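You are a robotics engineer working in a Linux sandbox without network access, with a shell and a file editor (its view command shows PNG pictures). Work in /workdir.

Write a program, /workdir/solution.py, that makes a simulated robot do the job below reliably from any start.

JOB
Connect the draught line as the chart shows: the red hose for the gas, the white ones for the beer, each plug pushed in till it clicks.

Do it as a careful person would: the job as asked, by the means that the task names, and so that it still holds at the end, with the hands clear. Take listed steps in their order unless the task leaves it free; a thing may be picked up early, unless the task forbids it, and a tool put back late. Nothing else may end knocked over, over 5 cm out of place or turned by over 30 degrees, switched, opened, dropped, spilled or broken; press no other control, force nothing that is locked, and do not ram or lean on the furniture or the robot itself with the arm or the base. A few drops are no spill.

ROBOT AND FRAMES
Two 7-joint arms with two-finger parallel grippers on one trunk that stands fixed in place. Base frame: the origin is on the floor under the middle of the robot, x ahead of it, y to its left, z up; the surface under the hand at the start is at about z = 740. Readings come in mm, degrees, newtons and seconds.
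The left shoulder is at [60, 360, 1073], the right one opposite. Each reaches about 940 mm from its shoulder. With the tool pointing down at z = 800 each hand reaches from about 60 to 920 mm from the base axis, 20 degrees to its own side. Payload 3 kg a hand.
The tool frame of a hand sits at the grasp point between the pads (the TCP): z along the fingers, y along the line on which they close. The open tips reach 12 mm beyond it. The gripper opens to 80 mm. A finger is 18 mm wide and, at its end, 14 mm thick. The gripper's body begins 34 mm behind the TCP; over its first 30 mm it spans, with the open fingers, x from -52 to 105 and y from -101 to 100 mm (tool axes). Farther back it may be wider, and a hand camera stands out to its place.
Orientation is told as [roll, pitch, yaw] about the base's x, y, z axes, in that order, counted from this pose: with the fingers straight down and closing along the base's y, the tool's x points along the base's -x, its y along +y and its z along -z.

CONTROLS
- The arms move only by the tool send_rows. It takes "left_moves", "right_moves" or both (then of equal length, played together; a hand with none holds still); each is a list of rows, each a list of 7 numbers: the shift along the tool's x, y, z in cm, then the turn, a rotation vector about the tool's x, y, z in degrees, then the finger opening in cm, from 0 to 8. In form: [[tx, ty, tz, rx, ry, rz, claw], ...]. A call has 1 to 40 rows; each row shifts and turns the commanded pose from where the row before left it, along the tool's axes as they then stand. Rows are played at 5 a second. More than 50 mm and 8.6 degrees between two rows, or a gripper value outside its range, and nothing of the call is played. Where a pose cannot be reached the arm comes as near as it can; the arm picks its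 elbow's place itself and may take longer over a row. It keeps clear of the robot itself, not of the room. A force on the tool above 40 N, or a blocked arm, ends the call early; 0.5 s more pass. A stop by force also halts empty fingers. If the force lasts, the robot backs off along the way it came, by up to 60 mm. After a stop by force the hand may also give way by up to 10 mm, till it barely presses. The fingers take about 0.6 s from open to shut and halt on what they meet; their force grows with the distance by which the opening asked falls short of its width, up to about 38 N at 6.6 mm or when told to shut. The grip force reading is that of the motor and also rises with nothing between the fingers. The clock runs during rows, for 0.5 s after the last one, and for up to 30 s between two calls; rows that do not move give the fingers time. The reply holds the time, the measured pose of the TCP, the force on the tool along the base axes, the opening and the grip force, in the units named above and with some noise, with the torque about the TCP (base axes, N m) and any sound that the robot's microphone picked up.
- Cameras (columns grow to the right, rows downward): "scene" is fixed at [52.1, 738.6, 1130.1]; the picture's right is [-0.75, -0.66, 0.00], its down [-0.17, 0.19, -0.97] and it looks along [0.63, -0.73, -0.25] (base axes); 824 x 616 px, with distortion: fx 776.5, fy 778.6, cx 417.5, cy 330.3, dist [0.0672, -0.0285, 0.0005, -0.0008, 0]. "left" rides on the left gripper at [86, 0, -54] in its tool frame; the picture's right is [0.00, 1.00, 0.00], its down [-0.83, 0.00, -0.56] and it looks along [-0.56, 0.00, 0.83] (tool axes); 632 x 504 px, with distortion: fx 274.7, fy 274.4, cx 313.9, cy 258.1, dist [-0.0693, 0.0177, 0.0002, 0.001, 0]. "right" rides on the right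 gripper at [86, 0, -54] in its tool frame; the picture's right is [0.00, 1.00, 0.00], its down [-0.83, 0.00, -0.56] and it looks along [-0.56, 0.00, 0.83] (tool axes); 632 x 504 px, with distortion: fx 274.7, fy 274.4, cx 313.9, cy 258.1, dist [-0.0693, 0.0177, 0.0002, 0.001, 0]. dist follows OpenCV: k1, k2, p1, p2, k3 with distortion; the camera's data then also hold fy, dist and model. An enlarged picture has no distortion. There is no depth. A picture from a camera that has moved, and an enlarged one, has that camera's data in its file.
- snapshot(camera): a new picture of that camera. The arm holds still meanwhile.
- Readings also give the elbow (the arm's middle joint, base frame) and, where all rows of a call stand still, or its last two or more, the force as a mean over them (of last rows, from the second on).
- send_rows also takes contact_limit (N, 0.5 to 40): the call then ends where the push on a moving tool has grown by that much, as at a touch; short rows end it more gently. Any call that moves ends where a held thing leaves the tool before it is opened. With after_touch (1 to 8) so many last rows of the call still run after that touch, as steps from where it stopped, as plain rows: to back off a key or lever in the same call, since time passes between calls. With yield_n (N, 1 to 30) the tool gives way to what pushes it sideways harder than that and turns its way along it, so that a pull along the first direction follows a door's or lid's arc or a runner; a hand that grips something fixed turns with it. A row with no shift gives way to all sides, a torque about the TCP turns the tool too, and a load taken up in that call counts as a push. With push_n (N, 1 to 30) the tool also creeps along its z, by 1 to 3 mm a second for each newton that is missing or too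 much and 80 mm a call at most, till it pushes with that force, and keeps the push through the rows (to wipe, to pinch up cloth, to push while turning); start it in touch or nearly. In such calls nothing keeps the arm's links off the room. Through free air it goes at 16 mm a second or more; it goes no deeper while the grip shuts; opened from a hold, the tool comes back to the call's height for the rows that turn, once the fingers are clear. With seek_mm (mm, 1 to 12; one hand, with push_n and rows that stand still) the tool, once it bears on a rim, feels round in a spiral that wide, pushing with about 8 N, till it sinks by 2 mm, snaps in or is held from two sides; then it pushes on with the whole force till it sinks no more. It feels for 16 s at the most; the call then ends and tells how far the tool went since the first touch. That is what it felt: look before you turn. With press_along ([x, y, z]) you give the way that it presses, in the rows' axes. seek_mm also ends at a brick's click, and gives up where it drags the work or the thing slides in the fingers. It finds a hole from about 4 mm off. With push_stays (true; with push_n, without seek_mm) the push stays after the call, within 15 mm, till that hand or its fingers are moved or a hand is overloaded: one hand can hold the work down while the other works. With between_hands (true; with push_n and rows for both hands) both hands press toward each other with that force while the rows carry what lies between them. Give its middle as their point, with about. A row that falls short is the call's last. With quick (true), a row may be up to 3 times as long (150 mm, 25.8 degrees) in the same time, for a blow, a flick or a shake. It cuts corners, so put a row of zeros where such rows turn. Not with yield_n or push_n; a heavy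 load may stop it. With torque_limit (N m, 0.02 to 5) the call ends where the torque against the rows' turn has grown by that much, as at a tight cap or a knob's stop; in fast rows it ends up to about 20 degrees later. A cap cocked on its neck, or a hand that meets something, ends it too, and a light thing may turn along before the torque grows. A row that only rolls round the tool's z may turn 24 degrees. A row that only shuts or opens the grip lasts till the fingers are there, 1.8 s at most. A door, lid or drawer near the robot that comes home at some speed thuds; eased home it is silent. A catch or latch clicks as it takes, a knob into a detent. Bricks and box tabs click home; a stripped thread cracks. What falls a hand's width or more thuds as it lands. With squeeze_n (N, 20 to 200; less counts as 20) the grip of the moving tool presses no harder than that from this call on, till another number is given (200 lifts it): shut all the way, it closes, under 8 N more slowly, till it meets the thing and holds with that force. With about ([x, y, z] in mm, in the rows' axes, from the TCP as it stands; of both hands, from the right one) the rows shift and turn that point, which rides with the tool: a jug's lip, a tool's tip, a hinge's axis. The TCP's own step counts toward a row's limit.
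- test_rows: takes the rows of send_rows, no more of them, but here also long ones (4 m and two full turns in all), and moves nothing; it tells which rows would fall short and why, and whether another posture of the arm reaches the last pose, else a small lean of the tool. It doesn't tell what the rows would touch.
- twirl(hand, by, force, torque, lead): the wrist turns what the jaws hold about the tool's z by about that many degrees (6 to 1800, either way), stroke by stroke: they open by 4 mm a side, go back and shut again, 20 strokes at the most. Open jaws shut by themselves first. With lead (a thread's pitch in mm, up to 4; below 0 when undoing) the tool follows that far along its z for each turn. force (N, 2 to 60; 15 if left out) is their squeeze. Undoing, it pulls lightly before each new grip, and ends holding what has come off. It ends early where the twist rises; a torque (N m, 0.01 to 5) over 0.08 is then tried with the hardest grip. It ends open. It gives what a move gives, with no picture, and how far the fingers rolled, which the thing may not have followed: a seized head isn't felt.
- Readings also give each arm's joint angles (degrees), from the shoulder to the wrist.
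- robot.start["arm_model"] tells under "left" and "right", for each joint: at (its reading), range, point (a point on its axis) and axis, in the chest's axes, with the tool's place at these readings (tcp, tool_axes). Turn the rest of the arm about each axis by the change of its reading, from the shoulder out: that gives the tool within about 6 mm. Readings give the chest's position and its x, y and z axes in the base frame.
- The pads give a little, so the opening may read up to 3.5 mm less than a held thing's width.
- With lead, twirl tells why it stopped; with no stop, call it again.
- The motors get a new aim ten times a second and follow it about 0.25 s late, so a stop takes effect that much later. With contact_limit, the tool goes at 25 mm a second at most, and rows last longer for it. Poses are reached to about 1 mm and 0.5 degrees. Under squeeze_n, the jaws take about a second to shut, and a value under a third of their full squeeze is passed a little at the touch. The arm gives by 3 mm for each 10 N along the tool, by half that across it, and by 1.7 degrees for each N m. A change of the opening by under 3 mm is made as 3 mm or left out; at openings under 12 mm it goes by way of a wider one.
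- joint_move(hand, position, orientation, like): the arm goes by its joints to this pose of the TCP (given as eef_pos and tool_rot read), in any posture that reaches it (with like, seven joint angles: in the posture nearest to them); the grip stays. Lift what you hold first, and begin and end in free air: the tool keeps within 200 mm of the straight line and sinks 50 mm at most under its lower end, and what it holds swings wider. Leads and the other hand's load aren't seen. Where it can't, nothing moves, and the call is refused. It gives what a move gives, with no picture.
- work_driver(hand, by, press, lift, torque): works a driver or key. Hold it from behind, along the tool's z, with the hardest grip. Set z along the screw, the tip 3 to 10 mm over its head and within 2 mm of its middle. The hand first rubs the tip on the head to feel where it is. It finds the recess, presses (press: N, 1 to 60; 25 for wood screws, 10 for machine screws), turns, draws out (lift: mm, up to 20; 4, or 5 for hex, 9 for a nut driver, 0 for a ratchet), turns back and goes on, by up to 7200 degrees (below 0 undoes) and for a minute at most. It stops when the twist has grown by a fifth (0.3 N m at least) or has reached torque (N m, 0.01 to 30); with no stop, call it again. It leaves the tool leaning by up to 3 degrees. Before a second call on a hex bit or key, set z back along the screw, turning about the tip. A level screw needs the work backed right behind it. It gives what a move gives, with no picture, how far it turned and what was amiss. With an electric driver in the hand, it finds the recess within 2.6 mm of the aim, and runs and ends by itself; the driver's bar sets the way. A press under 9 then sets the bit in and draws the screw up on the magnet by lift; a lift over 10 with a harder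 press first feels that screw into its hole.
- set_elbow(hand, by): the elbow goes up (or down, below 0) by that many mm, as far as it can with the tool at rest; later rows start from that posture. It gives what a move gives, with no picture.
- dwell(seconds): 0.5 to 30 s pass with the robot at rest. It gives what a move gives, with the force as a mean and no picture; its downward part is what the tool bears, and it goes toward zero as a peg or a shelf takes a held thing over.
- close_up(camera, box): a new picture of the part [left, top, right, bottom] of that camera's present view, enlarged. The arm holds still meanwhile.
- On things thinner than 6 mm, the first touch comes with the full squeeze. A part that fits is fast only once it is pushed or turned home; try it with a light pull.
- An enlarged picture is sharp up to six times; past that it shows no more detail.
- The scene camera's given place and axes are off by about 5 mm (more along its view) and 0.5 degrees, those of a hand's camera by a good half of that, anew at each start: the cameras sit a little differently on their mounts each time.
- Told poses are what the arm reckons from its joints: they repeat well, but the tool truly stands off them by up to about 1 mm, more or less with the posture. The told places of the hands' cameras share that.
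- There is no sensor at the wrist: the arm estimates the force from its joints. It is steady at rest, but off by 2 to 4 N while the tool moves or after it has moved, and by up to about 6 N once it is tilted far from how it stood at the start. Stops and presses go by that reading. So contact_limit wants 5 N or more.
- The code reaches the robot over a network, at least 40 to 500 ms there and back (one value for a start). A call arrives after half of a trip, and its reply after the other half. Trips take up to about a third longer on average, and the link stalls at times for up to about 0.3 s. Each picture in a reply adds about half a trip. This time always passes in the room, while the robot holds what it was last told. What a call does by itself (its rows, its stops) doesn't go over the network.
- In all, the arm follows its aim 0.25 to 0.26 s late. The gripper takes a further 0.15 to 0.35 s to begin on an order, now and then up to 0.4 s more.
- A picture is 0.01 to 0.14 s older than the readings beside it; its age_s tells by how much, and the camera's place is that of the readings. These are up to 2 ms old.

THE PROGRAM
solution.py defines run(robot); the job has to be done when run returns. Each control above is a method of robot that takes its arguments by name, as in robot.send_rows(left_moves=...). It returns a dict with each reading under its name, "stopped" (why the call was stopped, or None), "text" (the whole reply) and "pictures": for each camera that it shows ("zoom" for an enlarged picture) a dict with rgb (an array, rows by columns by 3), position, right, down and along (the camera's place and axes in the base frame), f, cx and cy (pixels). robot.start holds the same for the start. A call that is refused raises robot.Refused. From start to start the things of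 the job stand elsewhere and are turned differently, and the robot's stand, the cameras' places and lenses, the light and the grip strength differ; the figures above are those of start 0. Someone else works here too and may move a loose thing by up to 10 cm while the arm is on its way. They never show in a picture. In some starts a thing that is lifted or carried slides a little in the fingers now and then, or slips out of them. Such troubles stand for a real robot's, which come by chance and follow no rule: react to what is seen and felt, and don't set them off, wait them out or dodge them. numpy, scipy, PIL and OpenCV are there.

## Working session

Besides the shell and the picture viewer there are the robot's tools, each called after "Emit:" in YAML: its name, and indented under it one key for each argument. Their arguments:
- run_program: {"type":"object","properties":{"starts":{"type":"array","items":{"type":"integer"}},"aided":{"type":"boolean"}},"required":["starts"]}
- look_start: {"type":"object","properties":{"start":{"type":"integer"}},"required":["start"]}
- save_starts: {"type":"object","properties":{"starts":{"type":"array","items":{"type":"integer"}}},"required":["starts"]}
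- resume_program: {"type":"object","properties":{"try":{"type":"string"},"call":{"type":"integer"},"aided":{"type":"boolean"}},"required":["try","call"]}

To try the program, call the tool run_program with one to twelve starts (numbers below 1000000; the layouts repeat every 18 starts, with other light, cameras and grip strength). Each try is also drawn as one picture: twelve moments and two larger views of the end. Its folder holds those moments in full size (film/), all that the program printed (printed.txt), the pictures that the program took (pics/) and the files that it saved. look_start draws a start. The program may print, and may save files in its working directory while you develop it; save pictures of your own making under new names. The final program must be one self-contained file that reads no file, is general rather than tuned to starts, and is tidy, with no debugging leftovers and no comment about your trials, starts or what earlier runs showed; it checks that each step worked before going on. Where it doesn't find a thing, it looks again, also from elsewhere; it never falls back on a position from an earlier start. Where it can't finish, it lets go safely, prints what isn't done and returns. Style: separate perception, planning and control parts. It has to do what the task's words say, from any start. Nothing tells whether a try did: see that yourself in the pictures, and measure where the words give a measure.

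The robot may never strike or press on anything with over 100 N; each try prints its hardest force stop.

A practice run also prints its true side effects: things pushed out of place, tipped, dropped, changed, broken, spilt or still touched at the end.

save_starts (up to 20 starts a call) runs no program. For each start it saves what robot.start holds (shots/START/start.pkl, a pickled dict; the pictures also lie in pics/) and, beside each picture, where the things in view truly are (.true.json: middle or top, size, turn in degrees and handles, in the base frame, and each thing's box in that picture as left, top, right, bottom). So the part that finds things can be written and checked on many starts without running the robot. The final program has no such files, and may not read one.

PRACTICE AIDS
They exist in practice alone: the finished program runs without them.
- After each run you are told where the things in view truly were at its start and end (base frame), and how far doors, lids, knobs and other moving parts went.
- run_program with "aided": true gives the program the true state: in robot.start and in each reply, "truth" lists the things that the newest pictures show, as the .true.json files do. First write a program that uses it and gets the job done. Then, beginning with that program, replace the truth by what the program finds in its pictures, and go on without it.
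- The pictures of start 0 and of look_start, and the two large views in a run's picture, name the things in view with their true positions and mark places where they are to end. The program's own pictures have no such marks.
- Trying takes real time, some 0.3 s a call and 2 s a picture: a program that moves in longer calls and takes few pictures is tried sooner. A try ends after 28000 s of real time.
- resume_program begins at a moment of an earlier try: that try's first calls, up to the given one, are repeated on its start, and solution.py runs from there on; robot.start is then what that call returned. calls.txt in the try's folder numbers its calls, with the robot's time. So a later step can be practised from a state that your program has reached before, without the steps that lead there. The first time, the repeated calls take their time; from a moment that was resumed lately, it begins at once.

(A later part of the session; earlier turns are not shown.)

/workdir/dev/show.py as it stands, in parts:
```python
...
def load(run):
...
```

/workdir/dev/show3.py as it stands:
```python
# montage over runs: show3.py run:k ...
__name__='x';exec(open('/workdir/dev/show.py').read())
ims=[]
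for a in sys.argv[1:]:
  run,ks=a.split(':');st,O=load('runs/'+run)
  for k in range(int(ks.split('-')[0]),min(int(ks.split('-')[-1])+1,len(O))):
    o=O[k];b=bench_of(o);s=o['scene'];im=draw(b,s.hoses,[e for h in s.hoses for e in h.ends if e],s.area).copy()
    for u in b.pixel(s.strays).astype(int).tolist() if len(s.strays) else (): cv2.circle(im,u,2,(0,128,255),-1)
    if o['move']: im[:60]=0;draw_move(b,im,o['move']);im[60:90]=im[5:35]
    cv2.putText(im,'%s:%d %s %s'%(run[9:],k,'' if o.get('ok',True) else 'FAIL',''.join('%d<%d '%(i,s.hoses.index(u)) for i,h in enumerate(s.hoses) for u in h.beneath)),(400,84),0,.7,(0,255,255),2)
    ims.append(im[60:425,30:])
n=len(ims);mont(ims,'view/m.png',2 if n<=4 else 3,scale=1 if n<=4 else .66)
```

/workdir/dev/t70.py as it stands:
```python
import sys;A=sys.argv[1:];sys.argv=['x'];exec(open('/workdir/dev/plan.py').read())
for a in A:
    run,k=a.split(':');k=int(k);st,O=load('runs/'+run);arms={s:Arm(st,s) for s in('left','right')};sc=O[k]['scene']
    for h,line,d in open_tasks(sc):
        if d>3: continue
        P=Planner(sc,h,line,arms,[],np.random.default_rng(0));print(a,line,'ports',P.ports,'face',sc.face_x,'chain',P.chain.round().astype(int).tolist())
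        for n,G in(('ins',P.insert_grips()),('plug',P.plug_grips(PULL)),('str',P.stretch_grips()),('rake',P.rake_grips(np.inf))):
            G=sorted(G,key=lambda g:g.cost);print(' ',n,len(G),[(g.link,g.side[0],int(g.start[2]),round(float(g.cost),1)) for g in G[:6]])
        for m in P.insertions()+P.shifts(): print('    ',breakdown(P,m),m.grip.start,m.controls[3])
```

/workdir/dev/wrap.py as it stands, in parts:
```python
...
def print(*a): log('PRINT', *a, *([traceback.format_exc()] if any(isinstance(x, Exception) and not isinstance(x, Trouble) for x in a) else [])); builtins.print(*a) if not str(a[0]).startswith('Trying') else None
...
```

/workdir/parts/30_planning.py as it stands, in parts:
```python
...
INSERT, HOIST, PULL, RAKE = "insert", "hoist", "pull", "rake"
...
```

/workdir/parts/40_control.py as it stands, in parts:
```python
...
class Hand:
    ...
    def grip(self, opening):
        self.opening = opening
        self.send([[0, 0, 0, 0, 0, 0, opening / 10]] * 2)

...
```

Emit:
run_program:
  starts: [274,269,263,258,254,255,260,266,267,265,262,257]

```text
start 274: the program ran to its end; ended at 713 s after 312 calls; force stops 0; side effects: none; picture: runs/077_start274/film.png
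truly, at the start (base frame, mm): red hose middle [580.0, 205.0, 744.0]; hose plug middle [598.0, 72.0, 748.0], turned 23.0 degrees; hose plug middle [651.0, 91.0, 748.0], turned 23.0 degrees; white hose middle [484.0, 150.0, 744.0]; hose plug middle [457.0, 18.0, 748.0], turned 4.0 degrees; hose plug middle [513.0, 18.0, 748.0], turned 4.0 degrees; white hose middle [655.0, -266.0, 744.0]; hose plug middle [603.0, -156.0, 748.0], turned 36.0 degrees; hose plug middle [652.0, -128.0, 748.0], turned 38.0 degrees; white hose middle [506.0, -193.0, 744.0]; hose plug middle [447.0, -72.0, 748.0], turned 18.0 degrees; hose plug middle [501.0, -59.0, 748.0], turned 18.0 degrees; stubby bottle middle [647.0, 357.0, 824.0], turned -15.0 degrees; stubby bottle middle [733.0, 357.0, 824.0], turned -65.0 degrees; notched divider middle [515.0, 345.0, 780.0], turned 0.0 degrees; stubby bottle middle [647.0, 443.0, 824.0], turned -40.0 degrees
truly, at the end (base frame, mm): red hose middle [551.0, 201.0, 771.0]; hose plug middle [679.0, 149.0, 792.0], turned -90.0 degrees; hose plug middle [679.0, 250.0, 792.0], turned -89.0 degrees; white hose middle [569.0, -37.0, 774.0]; hose plug middle [679.0, -176.0, 792.0], turned -82.0 degrees; hose plug middle [679.0, 101.0, 792.0], turned -99.0 degrees; white hose middle [566.0, -187.0, 768.0]; hose plug middle [679.0, -77.0, 792.0], turned -23.0 degrees; hose plug middle [679.0, -320.0, 792.0], turned -85.0 degrees; white hose middle [560.0, -118.0, 768.0]; hose plug middle [679.0, -13.0, 792.0], turned -88.0 degrees; hose plug middle [679.0, -224.0, 792.0], turned 94.0 degrees; notched divider middle [515.0, 345.0, 780.0], turned 0.0 degrees; locking peg middle [517.0, 446.0, 749.0], turned -90.0 degrees; locking peg middle [565.0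, 462.0, 749.0], turned -90.0 degrees; stubby bottle middle [647.0, 443.0, 824.0], turned -40.0 degrees
All four lines are connected.
rhIIppIIpIIII presses 0 cpu 90

start 269: the program ran to its end; ended at 961 s after 413 calls; force stops 1, the hardest at 40 N; side effects: none; picture: runs/077_start269/film.png
truly, at the start (base frame, mm): red hose middle [586.0, 163.0, 744.0]; hose plug middle [527.0, 43.0, 748.0], turned -11.0 degrees; hose plug middle [582.0, 29.0, 748.0], turned -10.0 degrees; white hose middle [447.0, 218.0, 744.0]; hose plug middle [392.0, 96.0, 748.0], turned -9.0 degrees; hose plug middle [446.0, 84.0, 748.0], turned -9.0 degrees; white hose middle [468.0, -176.0, 746.0]; hose plug middle [524.0, -53.0, 748.0], turned -35.0 degrees; hose plug middle [569.0, -88.0, 748.0], turned -28.0 degrees; white hose middle [413.0, -193.0, 745.0]; hose plug middle [401.0, -58.0, 748.0], turned 0.0 degrees; hose plug middle [446.0, -66.0, 749.0], turned -89.0 degrees; stubby bottle middle [597.0, 407.0, 824.0], turned -15.0 degrees; notched divider middle [465.0, 395.0, 780.0], turned 0.0 degrees; stubby bottle middle [683.0, 407.0, 824.0], turned -65.0 degrees; mini keg middle [790.0, 175.0, 805.0], turned 0.0 degrees
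truly, at the end (base frame, mm): red hose middle [501.0, 250.0, 770.0]; hose plug middle [629.0, 199.0, 792.0], turned -89.0 degrees; hose plug middle [629.0, 300.0, 792.0], turned -89.0 degrees; white hose middle [519.0, 13.0, 772.0]; hose plug middle [629.0, -126.0, 792.0], turned -86.0 degrees; hose plug middle [629.0, 151.0, 792.0], turned -116.0 degrees; white hose middle [515.0, -148.0, 768.0]; hose plug middle [629.0, -27.0, 792.0], turned -83.0 degrees; hose plug middle [629.0, -270.0, 792.0], turned -36.0 degrees; white hose middle [509.0, -71.0, 772.0]; hose plug middle [629.0, 37.0, 792.0], turned -130.0 degrees; hose plug middle [629.0, -174.0, 792.0], turned 89.0 degrees; notched divider middle [465.0, 395.0, 780.0], turned 0.0 degrees; thumb nut middle [412.0, 480.0, 747.0], turned -90.0 degrees; thumb nut middle [412.0, 535.0, 747.0], turned -90.0 degrees; locking peg middle [467.0, 496.0, 749.0], turned -90.0 degrees
All four lines are connected.
hIIhpIIIrp!p!IIp!pp!ppp!pI presses 0 cpu 122

start 263: the program ran to its end; ended at 1352 s after 498 calls; force stops 1, the hardest at 41 N; side effects: none; picture: runs/077_start263/film.png
truly, at the start (base frame, mm): red hose middle [664.0, 126.0, 751.0]; hose plug middle [654.0, -8.0, 748.0], turned 14.0 degrees; hose plug middle [709.0, 0.0, 748.0], turned 21.0 degrees; white hose middle [680.0, 252.0, 744.0]; hose plug middle [575.0, 169.0, 748.0], turned -36.0 degrees; hose plug middle [617.0, 133.0, 748.0], turned -28.0 degrees; white hose middle [684.0, -228.0, 744.0]; hose plug middle [660.0, -99.0, 748.0], turned 3.0 degrees; hose plug middle [707.0, -94.0, 748.0], turned 6.0 degrees; white hose middle [583.0, -285.0, 745.0]; hose plug middle [549.0, -166.0, 751.0], turned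 -62.0 degrees; hose plug middle [581.0, -153.0, 748.0], turned 168.0 degrees; notched divider middle [615.0, 345.0, 780.0], turned 0.0 degrees; stubby bottle middle [751.0, 366.0, 824.0], turned -17.0 degrees; thumb nut middle [562.0, 430.0, 747.0], turned -90.0 degrees; stubby bottle middle [747.0, 443.0, 824.0], turned -40.0 degrees
truly, at the end (base frame, mm): red hose middle [651.0, 201.0, 772.0]; hose plug middle [779.0, 149.0, 792.0], turned -92.0 degrees; hose plug middle [779.0, 250.0, 792.0], turned -90.0 degrees; white hose middle [659.0, -118.0, 769.0]; hose plug middle [779.0, -224.0, 792.0], turned -103.0 degrees; hose plug middle [779.0, -13.0, 792.0], turned 96.0 degrees; white hose middle [664.0, -198.0, 772.0]; hose plug middle [779.0, -77.0, 792.0], turned -78.0 degrees; hose plug middle [779.0, -320.0, 791.0], turned -77.0 degrees; white hose middle [670.0, -39.0, 777.0]; hose plug middle [779.0, -176.0, 792.0], turned -91.0 degrees; hose plug middle [779.0, 101.0, 792.0], turned 140.0 degrees; thumb nut middle [562.0, 485.0, 747.0], turned -90.0 degrees; thumb nut middle [562.0, 430.0, 747.0], turned -90.0 degrees
Connected, but a plug may not be all the way home: CO2 OUT to KEG GAS
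All four lines are connected.
hIIhhh!hhIpIIIph!hIpI presses 5 cpu 180

start 258: the program ran to its end; ended at 1400 s after 463 calls; force stops 2, the hardest at 40 N; side effects: none; picture: runs/077_start258/film.png
truly, at the start (base frame, mm): red hose middle [481.0, 192.0, 744.0]; hose plug middle [532.0, 68.0, 748.0], turned 38.0 degrees; hose plug middle [578.0, 100.0, 748.0], turned 39.0 degrees; white hose middle [477.0, 340.0, 745.0]; hose plug middle [469.0, 219.0, 748.0], turned -92.0 degrees; hose plug middle [534.0, 215.0, 748.0], turned -6.0 degrees; white hose middle [604.0, -114.0, 744.0]; hose plug middle [550.0, -4.0, 748.0], turned 35.0 degrees; hose plug middle [599.0, 24.0, 748.0], turned 37.0 degrees; white hose middle [439.0, -168.0, 744.0]; hose plug middle [383.0, -45.0, 748.0], turned 16.0 degrees; hose plug middle [438.0, -34.0, 748.0], turned 16.0 degrees; stubby bottle middle [597.0, 457.0, 824.0], turned -15.0 degrees; stubby bottle middle [683.0, 457.0, 824.0], turned -65.0 degrees; stubby bottle middle [597.0, 543.0, 824.0], turned -40.0 degrees; notched divider middle [465.0, 445.0, 780.0], turned 0.0 degrees
truly, at the end (base frame, mm): red hose middle [501.0, 302.0, 770.0]; hose plug middle [629.0, 249.0, 792.0], turned -91.0 degrees; hose plug middle [629.0, 350.0, 792.0], turned -90.0 degrees; white hose middle [520.0, 56.0, 774.0]; hose plug middle [629.0, -76.0, 792.0], turned -94.0 degrees; hose plug middle [629.0, 201.0, 792.0], turned 93.0 degrees; white hose middle [516.0, -88.0, 768.0]; hose plug middle [629.0, 22.0, 792.0], turned -40.0 degrees; hose plug middle [629.0, -220.0, 792.0], turned 49.0 degrees; white hose middle [510.0, -18.0, 768.0]; hose plug middle [629.0, 87.0, 792.0], turned -81.0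 degrees; hose plug middle [629.0, -124.0, 792.0], turned -74.0 degrees; notched divider middle [465.0, 445.0, 780.0], turned 0.0 degrees; thumb nut middle [412.0, 530.0, 747.0], turned -90.0 degrees; thumb nut middle [412.0, 585.0, 747.0], turned -90.0 degrees; locking peg middle [467.0, 546.0, 749.0], turned -90.0 degrees
All four lines are connected.
rhIIpIIphhpphhhpIIhII presses 0 cpu 195

start 254: the program ran to its end; ended at 852 s after 358 calls; force stops 0; side effects: none; picture: runs/077_start254/film.png
truly, at the start (base frame, mm): red hose middle [576.0, 358.0, 744.0]; hose plug middle [570.0, 230.0, 748.0], turned 23.0 degrees; hose plug middle [622.0, 250.0, 748.0], turned 20.0 degrees; white hose middle [442.0, 266.0, 744.0]; hose plug middle [447.0, 132.0, 748.0], turned 18.0 degrees; hose plug middle [501.0, 145.0, 748.0], turned 18.0 degrees; white hose middle [513.0, -42.0, 744.0]; hose plug middle [562.0, 84.0, 748.0], turned -28.0 degrees; hose plug middle [610.0, 51.0, 748.0], turned -28.0 degrees; white hose middle [471.0, -85.0, 746.0]; hose plug middle [439.0, 44.0, 748.0], turned 1.0 degrees; hose plug middle [500.0, 47.0, 749.0], turned -23.0 degrees; stubby bottle middle [647.0, 457.0, 824.0], turned -15.0 degrees; notched divider middle [515.0, 445.0, 780.0], turned 0.0 degrees; stubby bottle middle [733.0, 457.0, 824.0], turned -65.0 degrees; stubby bottle middle [647.0, 543.0, 824.0], turned -40.0 degrees
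truly, at the end (base frame, mm): red hose middle [561.0, 319.0, 773.0]; hose plug middle [679.0, 249.0, 792.0], turned -88.0 degrees; hose plug middle [679.0, 350.0, 792.0], turned -91.0 degrees; white hose middle [569.0, 63.0, 774.0]; hose plug middle [679.0, -76.0, 792.0], turned -83.0 degrees; hose plug middle [679.0, 201.0, 792.0], turned -115.0 degrees; white hose middle [565.0, -98.0, 768.0]; hose plug middle [679.0, 23.0, 792.0], turned -94.0 degrees; hose plug middle [679.0, -220.0, 792.0], turned -102.0 degrees; white hose middle [560.0, -18.0, 769.0]; hose plug middle [679.0, 87.0, 792.0], turned -90.0 degrees; hose plug middle [679.0, -124.0, 792.0], turned -98.0 degrees; notched divider middle [515.0, 445.0, 780.0], turned 0.0 degrees; thumb nut middle [462.0, 530.0, 747.0], turned -90.0 degrees; thumb nut middle [462.0, 585.0, 747.0], turned -90.0 degrees; locking peg middle [517.0, 546.0, 749.0], turned -90.0 degrees
All four lines are connected.
hIpIppphIIpIIII presses 0 cpu 127

start 255: the program ran to its end; ended at 864 s after 335 calls; force stops 0; side effects: none; picture: runs/077_start255/film.png
truly, at the start (base frame, mm): red hose middle [577.0, 343.0, 744.0]; hose plug middle [609.0, 213.0, 748.0], turned 30.0 degrees; hose plug middle [659.0, 236.0, 748.0], turned 32.0 degrees; white hose middle [609.0, 254.0, 752.0]; hose plug middle [521.0, 153.0, 748.0], turned -17.0 degrees; hose plug middle [572.0, 128.0, 748.0], turned -30.0 degrees; white hose middle [697.0, -199.0, 744.0]; hose plug middle [662.0, -70.0, 748.0], turned 7.0 degrees; hose plug middle [717.0, -67.0, 748.0], turned 7.0 degrees; white hose middle [561.0, -106.0, 744.0]; hose plug middle [493.0, 10.0, 748.0], turned 22.0 degrees; hose plug middle [547.0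, 27.0, 748.0], turned 22.0 degrees; notched divider middle [565.0, 445.0, 780.0], turned 0.0 degrees; stubby bottle middle [697.0, 457.0, 824.0], turned -15.0 degrees; thumb nut middle [512.0, 530.0, 747.0], turned -90.0 degrees; locking peg middle [567.0, 546.0, 749.0], turned -90.0 degrees
truly, at the end (base frame, mm): red hose middle [601.0, 301.0, 771.0]; hose plug middle [729.0, 249.0, 792.0], turned -90.0 degrees; hose plug middle [729.0, 350.0, 792.0], turned -89.0 degrees; white hose middle [619.0, 66.0, 773.0]; hose plug middle [729.0, -76.0, 792.0], turned -96.0 degrees; hose plug middle [729.0, 201.0, 792.0], turned -119.0 degrees; white hose middle [615.0, -98.0, 768.0]; hose plug middle [729.0, 23.0, 792.0], turned -23.0 degrees; hose plug middle [729.0, -220.0, 792.0], turned -60.0 degrees; white hose middle [610.0, -18.0, 769.0]; hose plug middle [729.0, 87.0, 792.0], turned -81.0 degrees; hose plug middle [729.0, -124.0, 792.0], turned 100.0 degrees; notched divider middle [565.0, 445.0, 780.0], turned 0.0 degrees; thumb nut middle [512.0, 530.0, 747.0], turned -90.0 degrees; thumb nut middle [512.0, 585.0, 747.0], turned -90.0 degrees; locking peg middle [567.0, 546.0, 749.0], turned -90.0 degrees
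All four lines are connected.
hhIIrhIIIIphII presses 0 cpu 116

start 260: the program ran to its end; ended at 726 s after 338 calls; force stops 0; side effects: none; picture: runs/077_start260/film.png
truly, at the start (base frame, mm): red hose middle [601.0, 175.0, 744.0]; hose plug middle [621.0, 43.0, 748.0], turned 24.0 degrees; hose plug middle [673.0, 62.0, 748.0], turned 24.0 degrees; white hose middle [490.0, 173.0, 744.0]; hose plug middle [500.0, 39.0, 748.0], turned 20.0 degrees; hose plug middle [554.0, 54.0, 748.0], turned 20.0 degrees; white hose middle [672.0, -203.0, 744.0]; hose plug middle [655.0, -69.0, 748.0], turned -1.0 degrees; hose plug middle [711.0, -74.0, 748.0], turned -1.0 degrees; white hose middle [577.0, -169.0, 744.0]; hose plug middle [550.0, -37.0, 748.0], turned 4.0 degrees; hose plug middle [606.0, -38.0, 748.0], turned 3.0 degrees; stubby bottle middle [697.0, 357.0, 824.0], turned -15.0 degrees; notched divider middle [565.0, 345.0, 780.0], turned 0.0 degrees; stubby bottle middle [697.0, 443.0, 824.0], turned -40.0 degrees; stubby bottle middle [783.0, 357.0, 824.0], turned -65.0 degrees
truly, at the end (base frame, mm): red hose middle [601.0, 201.0, 770.0]; hose plug middle [729.0, 149.0, 792.0], turned -91.0 degrees; hose plug middle [729.0, 250.0, 792.0], turned -90.0 degrees; white hose middle [618.0, -36.0, 774.0]; hose plug middle [729.0, -176.0, 792.0], turned -114.0 degrees; hose plug middle [729.0, 101.0, 792.0], turned -91.0 degrees; white hose middle [615.0, -198.0, 768.0]; hose plug middle [729.0, -77.0, 792.0], turned -83.0 degrees; hose plug middle [729.0, -320.0, 792.0], turned 52.0 degrees; white hose middle [610.0, -118.0, 769.0]; hose plug middle [729.0, -13.0, 792.0], turned -78.0 degrees; hose plug middle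 [729.0, -224.0, 792.0], turned 82.0 degrees; thumb nut middle [512.0, 485.0, 747.0], turned -90.0 degrees; thumb nut middle [512.0, 430.0, 747.0], turned -90.0 degrees; notched divider middle [565.0, 345.0, 780.0], turned 0.0 degrees; locking peg middle [567.0, 446.0, 749.0], turned -90.0 degrees
All four lines are connected.
hIIhrhIIIIpIpI presses 0 cpu 76

start 266: the program ran to its end; ended at 943 s after 406 calls; force stops 0; side effects: none; picture: runs/077_start266/film.png
truly, at the start (base frame, mm): red hose middle [696.0, 418.0, 744.0]; hose plug middle [688.0, 302.0, 748.0], turned 15.0 degrees; hose plug middle [743.0, 306.0, 748.0], turned 5.0 degrees; white hose middle [638.0, 315.0, 748.0]; hose plug middle [563.0, 206.0, 748.0], turned -24.0 degrees; hose plug middle [613.0, 181.0, 748.0], turned -7.0 degrees; white hose middle [706.0, 23.0, 748.0]; hose plug middle [660.0, 148.0, 748.0], turned 27.0 degrees; hose plug middle [715.0, 156.0, 748.0], turned 127.0 degrees; white hose middle [643.0, -144.0, 744.0]; hose plug middle [636.0, -10.0, 748.0], turned -5.0 degrees; hose plug middle [691.0, -19.0, 748.0], turned 12.0 degrees; notched divider middle [615.0, 495.0, 780.0], turned 0.0 degrees; stubby bottle middle [747.0, 507.0, 824.0], turned -15.0 degrees; thumb nut middle [562.0, 580.0, 747.0], turned -90.0 degrees; locking peg middle [617.0, 596.0, 749.0], turned -90.0 degrees
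truly, at the end (base frame, mm): red hose middle [664.0, 340.0, 770.0]; hose plug middle [779.0, 299.0, 792.0], turned -90.0 degrees; hose plug middle [779.0, 400.0, 792.0], turned -90.0 degrees; white hose middle [669.0, 111.0, 775.0]; hose plug middle [779.0, -26.0, 792.0], turned -106.0 degrees; hose plug middle [779.0, 251.0, 792.0], turned 92.0 degrees; white hose middle [659.0, 33.0, 770.0]; hose plug middle [779.0, 137.0, 792.0], turned -87.0 degrees; hose plug middle [779.0, -74.0, 792.0], turned 35.0 degrees; white hose middle [665.0, -48.0, 768.0]; hose plug middle [779.0, 73.0, 792.0], turned -34.0 degrees; hose plug middle [779.0, -170.0, 792.0], turned -67.0 degrees; notched divider middle [615.0, 495.0, 780.0], turned 0.0 degrees; thumb nut middle [562.0, 580.0, 747.0], turned -90.0 degrees
All four lines are connected.
hrhIpIIpppIhIIhIpI presses 0 cpu 116

start 267: the program ran to its end; ended at 671 s after 303 calls; force stops 0; side effects: none; picture: runs/077_start267/film.png
truly, at the start (base frame, mm): red hose middle [647.0, 281.0, 744.0]; hose plug middle [660.0, 148.0, 748.0], turned 20.0 degrees; hose plug middle [713.0, 164.0, 748.0], turned 21.0 degrees; white hose middle [596.0, 352.0, 747.0]; hose plug middle [553.0, 231.0, 748.0], turned 171.0 degrees; hose plug middle [609.0, 225.0, 748.0], turned -14.0 degrees; white hose middle [729.0, -200.0, 744.0]; hose plug middle [702.0, -66.0, 748.0], turned 8.0 degrees; hose plug middle [763.0, -72.0, 748.0], turned 3.0 degrees; white hose middle [615.0, -176.0, 744.0]; hose plug middle [564.0, -52.0, 748.0], turned 14.0 degrees; hose plug middle [620.0, -42.0, 748.0], turned 14.0 degrees; notched divider middle [615.0, 445.0, 780.0], turned 0.0 degrees; stubby bottle middle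 [747.0, 457.0, 824.0], turned -15.0 degrees; thumb nut middle [562.0, 530.0, 747.0], turned -90.0 degrees; locking peg middle [617.0, 546.0, 749.0], turned -90.0 degrees
truly, at the end (base frame, mm): red hose middle [651.0, 303.0, 772.0]; hose plug middle [779.0, 249.0, 792.0], turned -90.0 degrees; hose plug middle [779.0, 350.0, 792.0], turned -90.0 degrees; white hose middle [668.0, 63.0, 776.0]; hose plug middle [779.0, -76.0, 792.0], turned -92.0 degrees; hose plug middle [779.0, 201.0, 792.0], turned -126.0 degrees; white hose middle [665.0, -98.0, 768.0]; hose plug middle [779.0, 23.0, 792.0], turned -69.0 degrees; hose plug middle [779.0, -220.0, 792.0], turned 69.0 degrees; white hose middle [660.0, -18.0, 769.0]; hose plug middle [779.0, 87.0, 792.0], turned 61.0 degrees; hose plug middle [779.0, -124.0, 792.0], turned -80.0 degrees; thumb nut middle [562.0, 530.0, 747.0], turned -90.0 degrees; notched divider middle [615.0, 445.0, 780.0], turned 0.0 degrees; thumb nut middle [562.0, 585.0, 747.0], turned -90.0 degrees
All four lines are connected.
hrIIIIpIIpII presses 0 cpu 82

start 265: the program ran to its end; ended at 714 s after 331 calls; force stops 0; side effects: none; picture: runs/077_start265/film.png
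truly, at the start (base frame, mm): red hose middle [653.0, 100.0, 744.0]; hose plug middle [678.0, -33.0, 748.0], turned 25.0 degrees; hose plug middle [730.0, -10.0, 748.0], turned 27.0 degrees; white hose middle [554.0, 217.0, 744.0]; hose plug middle [561.0, 81.0, 748.0], turned 20.0 degrees; hose plug middle [597.0, 95.0, 748.0], turned -12.0 degrees; white hose middle [727.0, -294.0, 744.0]; hose plug middle [704.0, -161.0, 748.0], turned 1.0 degrees; hose plug middle [760.0, -164.0, 748.0], turned 1.0 degrees; white hose middle [555.0, -276.0, 744.0]; hose plug middle [556.0, -142.0, 748.0], turned -8.0 degrees; hose plug middle [610.0, -154.0, 748.0], turned -9.0 degrees; notched divider middle [615.0, 345.0, 780.0], turned 0.0 degrees; stubby bottle middle [747.0, 357.0, 824.0], turned -15.0 degrees; thumb nut middle [562.0, 430.0, 747.0], turned -90.0 degrees; locking peg middle [617.0, 446.0, 749.0], turned -90.0 degrees
truly, at the end (base frame, mm): red hose middle [651.0, 200.0, 769.0]; hose plug middle [779.0, 149.0, 792.0], turned -92.0 degrees; hose plug middle [779.0, 250.0, 792.0], turned -90.0 degrees; white hose middle [669.0, -38.0, 775.0]; hose plug middle [779.0, -176.0, 792.0], turned 118.0 degrees; hose plug middle [779.0, 101.0, 792.0], turned 94.0 degrees; white hose middle [664.0, -197.0, 772.0]; hose plug middle [779.0, -77.0, 792.0], turned -83.0 degrees; hose plug middle [779.0, -320.0, 792.0], turned 43.0 degrees; white hose middle [660.0, -118.0, 768.0]; hose plug middle [779.0, -13.0, 792.0], turned -70.0 degrees; hose plug middle [779.0, -224.0, 792.0], turned 47.0 degrees; thumb nut middle [562.0, 485.0, 747.0], turned -90.0 degrees; thumb nut middle [562.0, 430.0, 747.0], turned -90.0 degrees
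All four lines are connected.
hIIrhIIpIpIpII presses 0 cpu 88

start 262: the program ran to its end; ended at 960 s after 392 calls; force stops 1, the hardest at 40 N; side effects: none; picture: runs/077_start262/film.png
truly, at the start (base frame, mm): red hose middle [722.0, 279.0, 744.0]; hose plug middle [672.0, 154.0, 748.0], turned -6.0 degrees; hose plug middle [728.0, 145.0, 748.0], turned -6.0 degrees; white hose middle [600.0, 247.0, 744.0]; hose plug middle [542.0, 125.0, 748.0], turned -10.0 degrees; hose plug middle [596.0, 112.0, 748.0], turned -9.0 degrees; white hose middle [685.0, -181.0, 747.0]; hose plug middle [724.0, -52.0, 749.0], turned -40.0 degrees; hose plug middle [766.0, -77.0, 749.0], turned -53.0 degrees; white hose middle [684.0, -136.0, 746.0]; hose plug middle [576.0, -55.0, 749.0], turned -49.0 degrees; hose plug middle [623.0, -16.0, 748.0], turned 49.0 degrees; notched divider middle [615.0, 445.0, 780.0], turned 0.0 degrees; thumb nut middle [562.0, 530.0, 747.0], turned -90.0 degrees; stubby bottle middle [747.0, 457.0, 824.0], turned -15.0 degrees
truly, at the end (base frame, mm): red hose middle [651.0, 301.0, 770.0]; hose plug middle [779.0, 249.0, 792.0], turned -91.0 degrees; hose plug middle [779.0, 350.0, 792.0], turned -90.0 degrees; white hose middle [668.0, 63.0, 775.0]; hose plug middle [779.0, -76.0, 792.0], turned -106.0 degrees; hose plug middle [779.0, 201.0, 792.0], turned -79.0 degrees; white hose middle [664.0, -98.0, 771.0]; hose plug middle [779.0, 23.0, 792.0], turned 22.0 degrees; hose plug middle [779.0, -220.0, 792.0], turned 72.0 degrees; white hose middle [660.0, -18.0, 768.0]; hose plug middle [779.0, 87.0, 792.0], turned 86.0 degrees; hose plug middle [779.0, -124.0, 792.0], turned 88.0 degrees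; thumb nut middle [562.0, 530.0, 747.0], turned -90.0 degrees; notched divider middle [615.0, 445.0, 780.0], turned 0.0 degrees
All four lines are connected.
hIIhII!II!I!III!IrI presses 0 cpu 105

start 257: the program ran to its end; ended at 790 s after 367 calls; force stops 0; side effects: none; picture: runs/077_start257/film.png
truly, at the start (base frame, mm): red hose middle [718.0, 320.0, 744.0]; hose plug middle [655.0, 202.0, 748.0], turned -13.0 degrees; hose plug middle [708.0, 186.0, 748.0], turned -13.0 degrees; white hose middle [557.0, 283.0, 744.0]; hose plug middle [547.0, 149.0, 748.0], turned 11.0 degrees; hose plug middle [603.0, 156.0, 748.0], turned 12.0 degrees; white hose middle [670.0, -151.0, 746.0]; hose plug middle [693.0, -15.0, 749.0], turned -169.0 degrees; hose plug middle [765.0, -53.0, 748.0], turned 137.0 degrees; white hose middle [634.0, -71.0, 744.0]; hose plug middle [564.0, 47.0, 748.0], turned 22.0 degrees; hose plug middle [633.0, 64.0, 748.0], turned 18.0 degrees; notched divider middle [615.0, 495.0, 780.0], turned 0.0 degrees; stubby bottle middle [747.0, 507.0, 824.0], turned -15.0 degrees; thumb nut middle [562.0, 580.0, 747.0], turned -90.0 degrees; locking peg middle [617.0, 596.0, 749.0], turned -90.0 degrees
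truly, at the end (base frame, mm): red hose middle [651.0, 351.0, 771.0]; hose plug middle [779.0, 299.0, 792.0], turned -91.0 degrees; hose plug middle [779.0, 400.0, 792.0], turned -90.0 degrees; white hose middle [669.0, 113.0, 774.0]; hose plug middle [779.0, -26.0, 792.0], turned -82.0 degrees; hose plug middle [779.0, 251.0, 792.0], turned -149.0 degrees; white hose middle [665.0, -48.0, 768.0]; hose plug middle [779.0, 73.0, 792.0], turned -70.0 degrees; hose plug middle [779.0, -170.0, 792.0], turned -49.0 degrees; white hose middle [660.0, 32.0, 768.0]; hose plug middle [779.0, 137.0, 792.0], turned -81.0 degrees; hose plug middle [779.0, -74.0, 792.0], turned -69.0 degrees; notched divider middle [615.0, 495.0, 780.0], turned 0.0 degrees; thumb nut middle [562.0, 580.0, 747.0], turned -90.0 degrees
All four lines are connected.
h!hIIph!pIIpIpIpII presses 0 cpu 110
```

```bash
cd /workdir && export OMP_NUM_THREADS=1 && for s in 269 262; do echo == $s; grep "^MOVE\|^PRINT" runs/077_start$s/log.txt | cut -c1-130 | tail -n +6; done; python dev/show3.py 077_start269:9-10 077_start269:13-18 077_start262:5-5 077_start262:7-8 077_start262:11-11
```

```text
== 269
MOVE insert white right TAP IN link 21 [ 526.6 -126.5   41.5] cost 9.74 0.00 [ 562.4 -269.6    0. ]
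MOVE insert white right COOLER OUT link 21 [ 487.4 -110.6   62. ] cost 2.30 0.00 [555.4 -26.5   0. ]
MOVE insert white right FILTER OUT link 0 [554.9  -1.9 -24.5] cost 9.15 0.08 [ 562.4 -173.5    0. ]
MOVE rake white left None link None [ 428.8 -163.8    0. ] cost 5.53 1.68 [ 358.8 -163.8    0. ]
MOVE pull white right None link 21 [336.3 -21.5  51. ] cost 6.11 4.60 [439.5  48.3  71.7]
PRINT Trying anew: the plug is not where it was
MOVE pull white right None link 13 [ 350.7 -189.2  122.5] cost 3.37 0.87 [ 411.5 -194.8   99.1]
PRINT Trying anew: the hose is not where it was
MOVE insert white left KEG BEER link 21 [460.5  93.9 -95.5] cost 7.18 0.00 [562.4 151.6   0. ]
MOVE insert white left FILTER IN link 21 [428.3   1.9 -84.5] cost 0.22 0.00 [ 561.7 -126.5    0. ]
MOVE pull white left None link 21 [ 322.2  -41.1 -129. ] cost 5.26 4.71 [ 444.4  -72.3 -106.6]
PRINT Trying anew: the plug is not where it was
MOVE pull white right None link 13 [ 363.2 -205.1  -41.2] cost 10.99 0.06 [ 420.3 -223.5  -44.4]
MOVE pull white right None link 13 [ 354.8 -199.9  123.8] cost 3.35 0.61 [ 403.5 -249.3  102.2]
PRINT Trying anew: the hose is not where it was
MOVE pull white right None link 13 [ 358.  -204.8  -55.2] cost 4.59 0.95 [ 436.1 -240.   -66.1]
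MOVE pull white right None link 13 [ 355.6 -206.7  -53.6] cost 5.67 1.01 [ 416.9 -252.1  -73.9]
MOVE pull white right None link 13 [ 348.8 -215.   135.3] cost 8.13 2.16 [ 413.5 -231.3  113.5]
PRINT Trying anew: the hose is not where it was
MOVE pull white left None link 14 [ 360.6 -228.9  -61.3] cost 11.74 0.57 [ 380.2 -195.3  -84.8]
MOVE insert white right COOLER IN link 21 [366.5 -10.9  99.5] cost 4.43 0.00 [554.7  36.6   0. ]
PRINT All four lines are connected.
== 262
MOVE insert white right TAP IN link 21 [ 692.1 -161.   -47. ] cost 3.77 0.00 [ 712.6 -222.3    0. ]
PRINT Trying anew: the fingers met something
MOVE insert white right TAP IN link 21 [ 693.5 -161.9  -47. ] cost 4.98 0.90 [ 712.6 -222.3    0. ]
MOVE insert white left COOLER IN link 0 [680.2  25.9 -17. ] cost 9.01 0.49 [705.6  85.5   0. ]
PRINT Trying anew: the fingers are 0 mm apart, not 17
MOVE insert white left COOLER IN link 0 [723.2  74.1  -5.5] cost 8.97 0.00 [705.6  85.5   0. ]
PRINT Trying anew: the plug does not click
MOVE insert white right COOLER IN link 21 [716.4  75.3  -5.5] cost 9.42 0.70 [705.6  85.5   0. ]
MOVE insert white right FILTER OUT link 21 [648.2 -82.4 -56.5] cost 0.27 0.12 [ 712.6 -126.1    0. ]
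MOVE insert white left KEG BEER link 21 [ 594.5  128.  -110.5] cost 9.19 0.06 [712.6 199.8   0. ]
PRINT Trying anew: the plug does not click
MOVE insert white left FILTER IN link 21 [541.2  72.8 -94. ] cost 9.35 0.45 [712.6 -78.1   0. ]
MOVE rake white left None link None [724.1 140.8   0. ] cost 1.29 0.44 [650.  140.8   0. ]
MOVE insert white left KEG BEER link 21 [629.2 113.6  73. ] cost 1.26 0.41 [712.6 199.8   0. ]
PRINT All four lines are connected.
```

View /workdir/view/m.png

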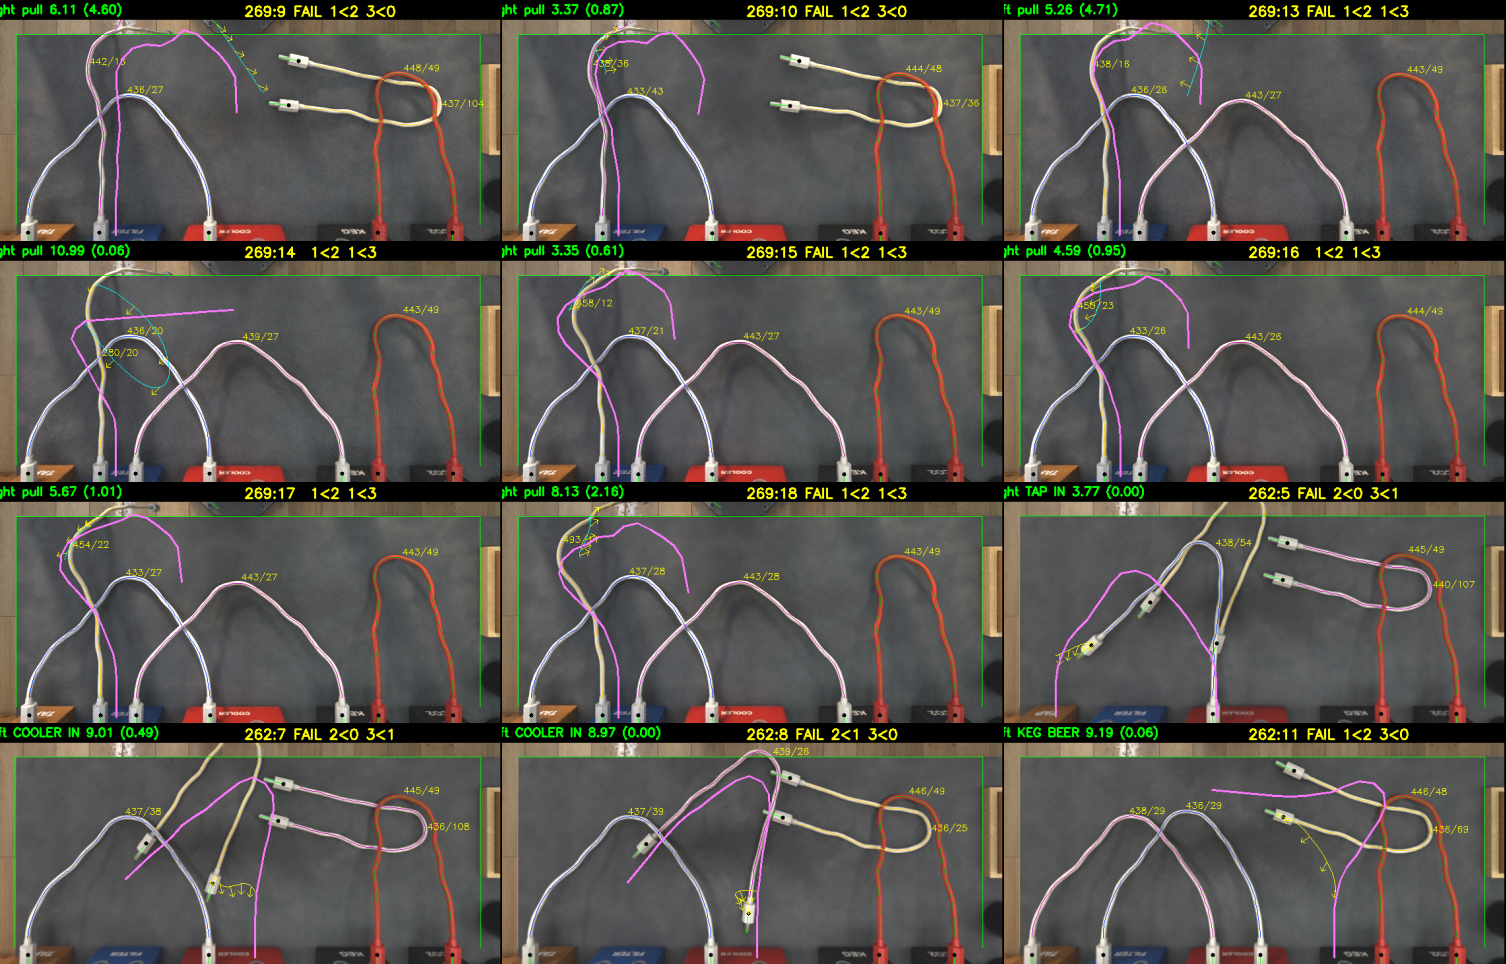

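```bash
cd /workdir && export OMP_NUM_THREADS=1 && (python dev/show3.py 077_start269:7-9 077_start269:20-20 & python dev/t70.py 077_start269:8 | cut -c1-420; wait); python - <<'E'
import sys;sys.argv=['x'];exec(open('/workdir/dev/plan.py').read())
import glob
for f in sorted(glob.glob('runs/07[67]*/rec.pkl')):
    st,O=load(f[:-8])
    for k,o in enumerate(O):
        m=o['move']
        if m and m.grip.kind==RAKE and m.grip.start[0]<o['scene'].face_x-115: print(f,k,m.grip.start,m.controls[3],m.hose.ports,o['scene'].area[0])
E
```

```text
077_start269:8 ('FILTER OUT', 'COOLER IN') ports ['COOLER IN'] face 639.4099780509745 chain [[656, -174], [603, -174], [581, -174], [560, -176], [539, -179], [517, -180], [496, -184], [476, -191], [455, -198], [435, -205], [414, -202], [402, -185], [402, -164], [414, -146], [430, -132], [448, -120], [467, -110], [486, -100], [506, -92], [526, -83], [545, -74], [564, -64], [612, -42]]
  ins 2 [(21, 'l', 24, 36.8), (21, 'r', 24, 36.8)]
  plug 10 [(21, 'l', 24, 36.3), (21, 'r', 24, 36.3), (21, 'l', 24, 68.9), (21, 'r', 24, 68.9), (21, 'l', -155, 71.1), (21, 'r', 204, 71.3)]
  str 32 [(13, 'r', 41, 34.9), (13, 'l', -138, 35.0), (20, 'r', 26, 35.0), (20, 'l', 26, 35.0), (13, 'l', 41, 35.4), (13, 'r', 221, 35.5)]
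  rake 1242 [(None, 'r', 0, 1.5), (None, 'l', 0, 1.7), (None, 'r', 0, 6.1), (None, 'r', 0, 6.2), (None, 'l', 0, 6.3), (None, 'l', 0, 6.5)]
     rake  LNone 5.1: grip 1.7 hand 0.2 hose 2.2 peril 0.0 outlook 1.0 sequel 0.2 [ 428.8 -163.8    0. ] [ 362.7 -163.8    0. ]
runs/076_start238/rec.pkl 0 [ 483.4 -192.6    0. ] [ 423.7 -192.6    0. ] ['FILTER OUT'] 402.89032129539555
runs/077_start269/rec.pkl 8 [ 428.8 -163.8    0. ] [ 358.8 -163.8    0. ] ['FILTER OUT'] 351.4099780509745
```

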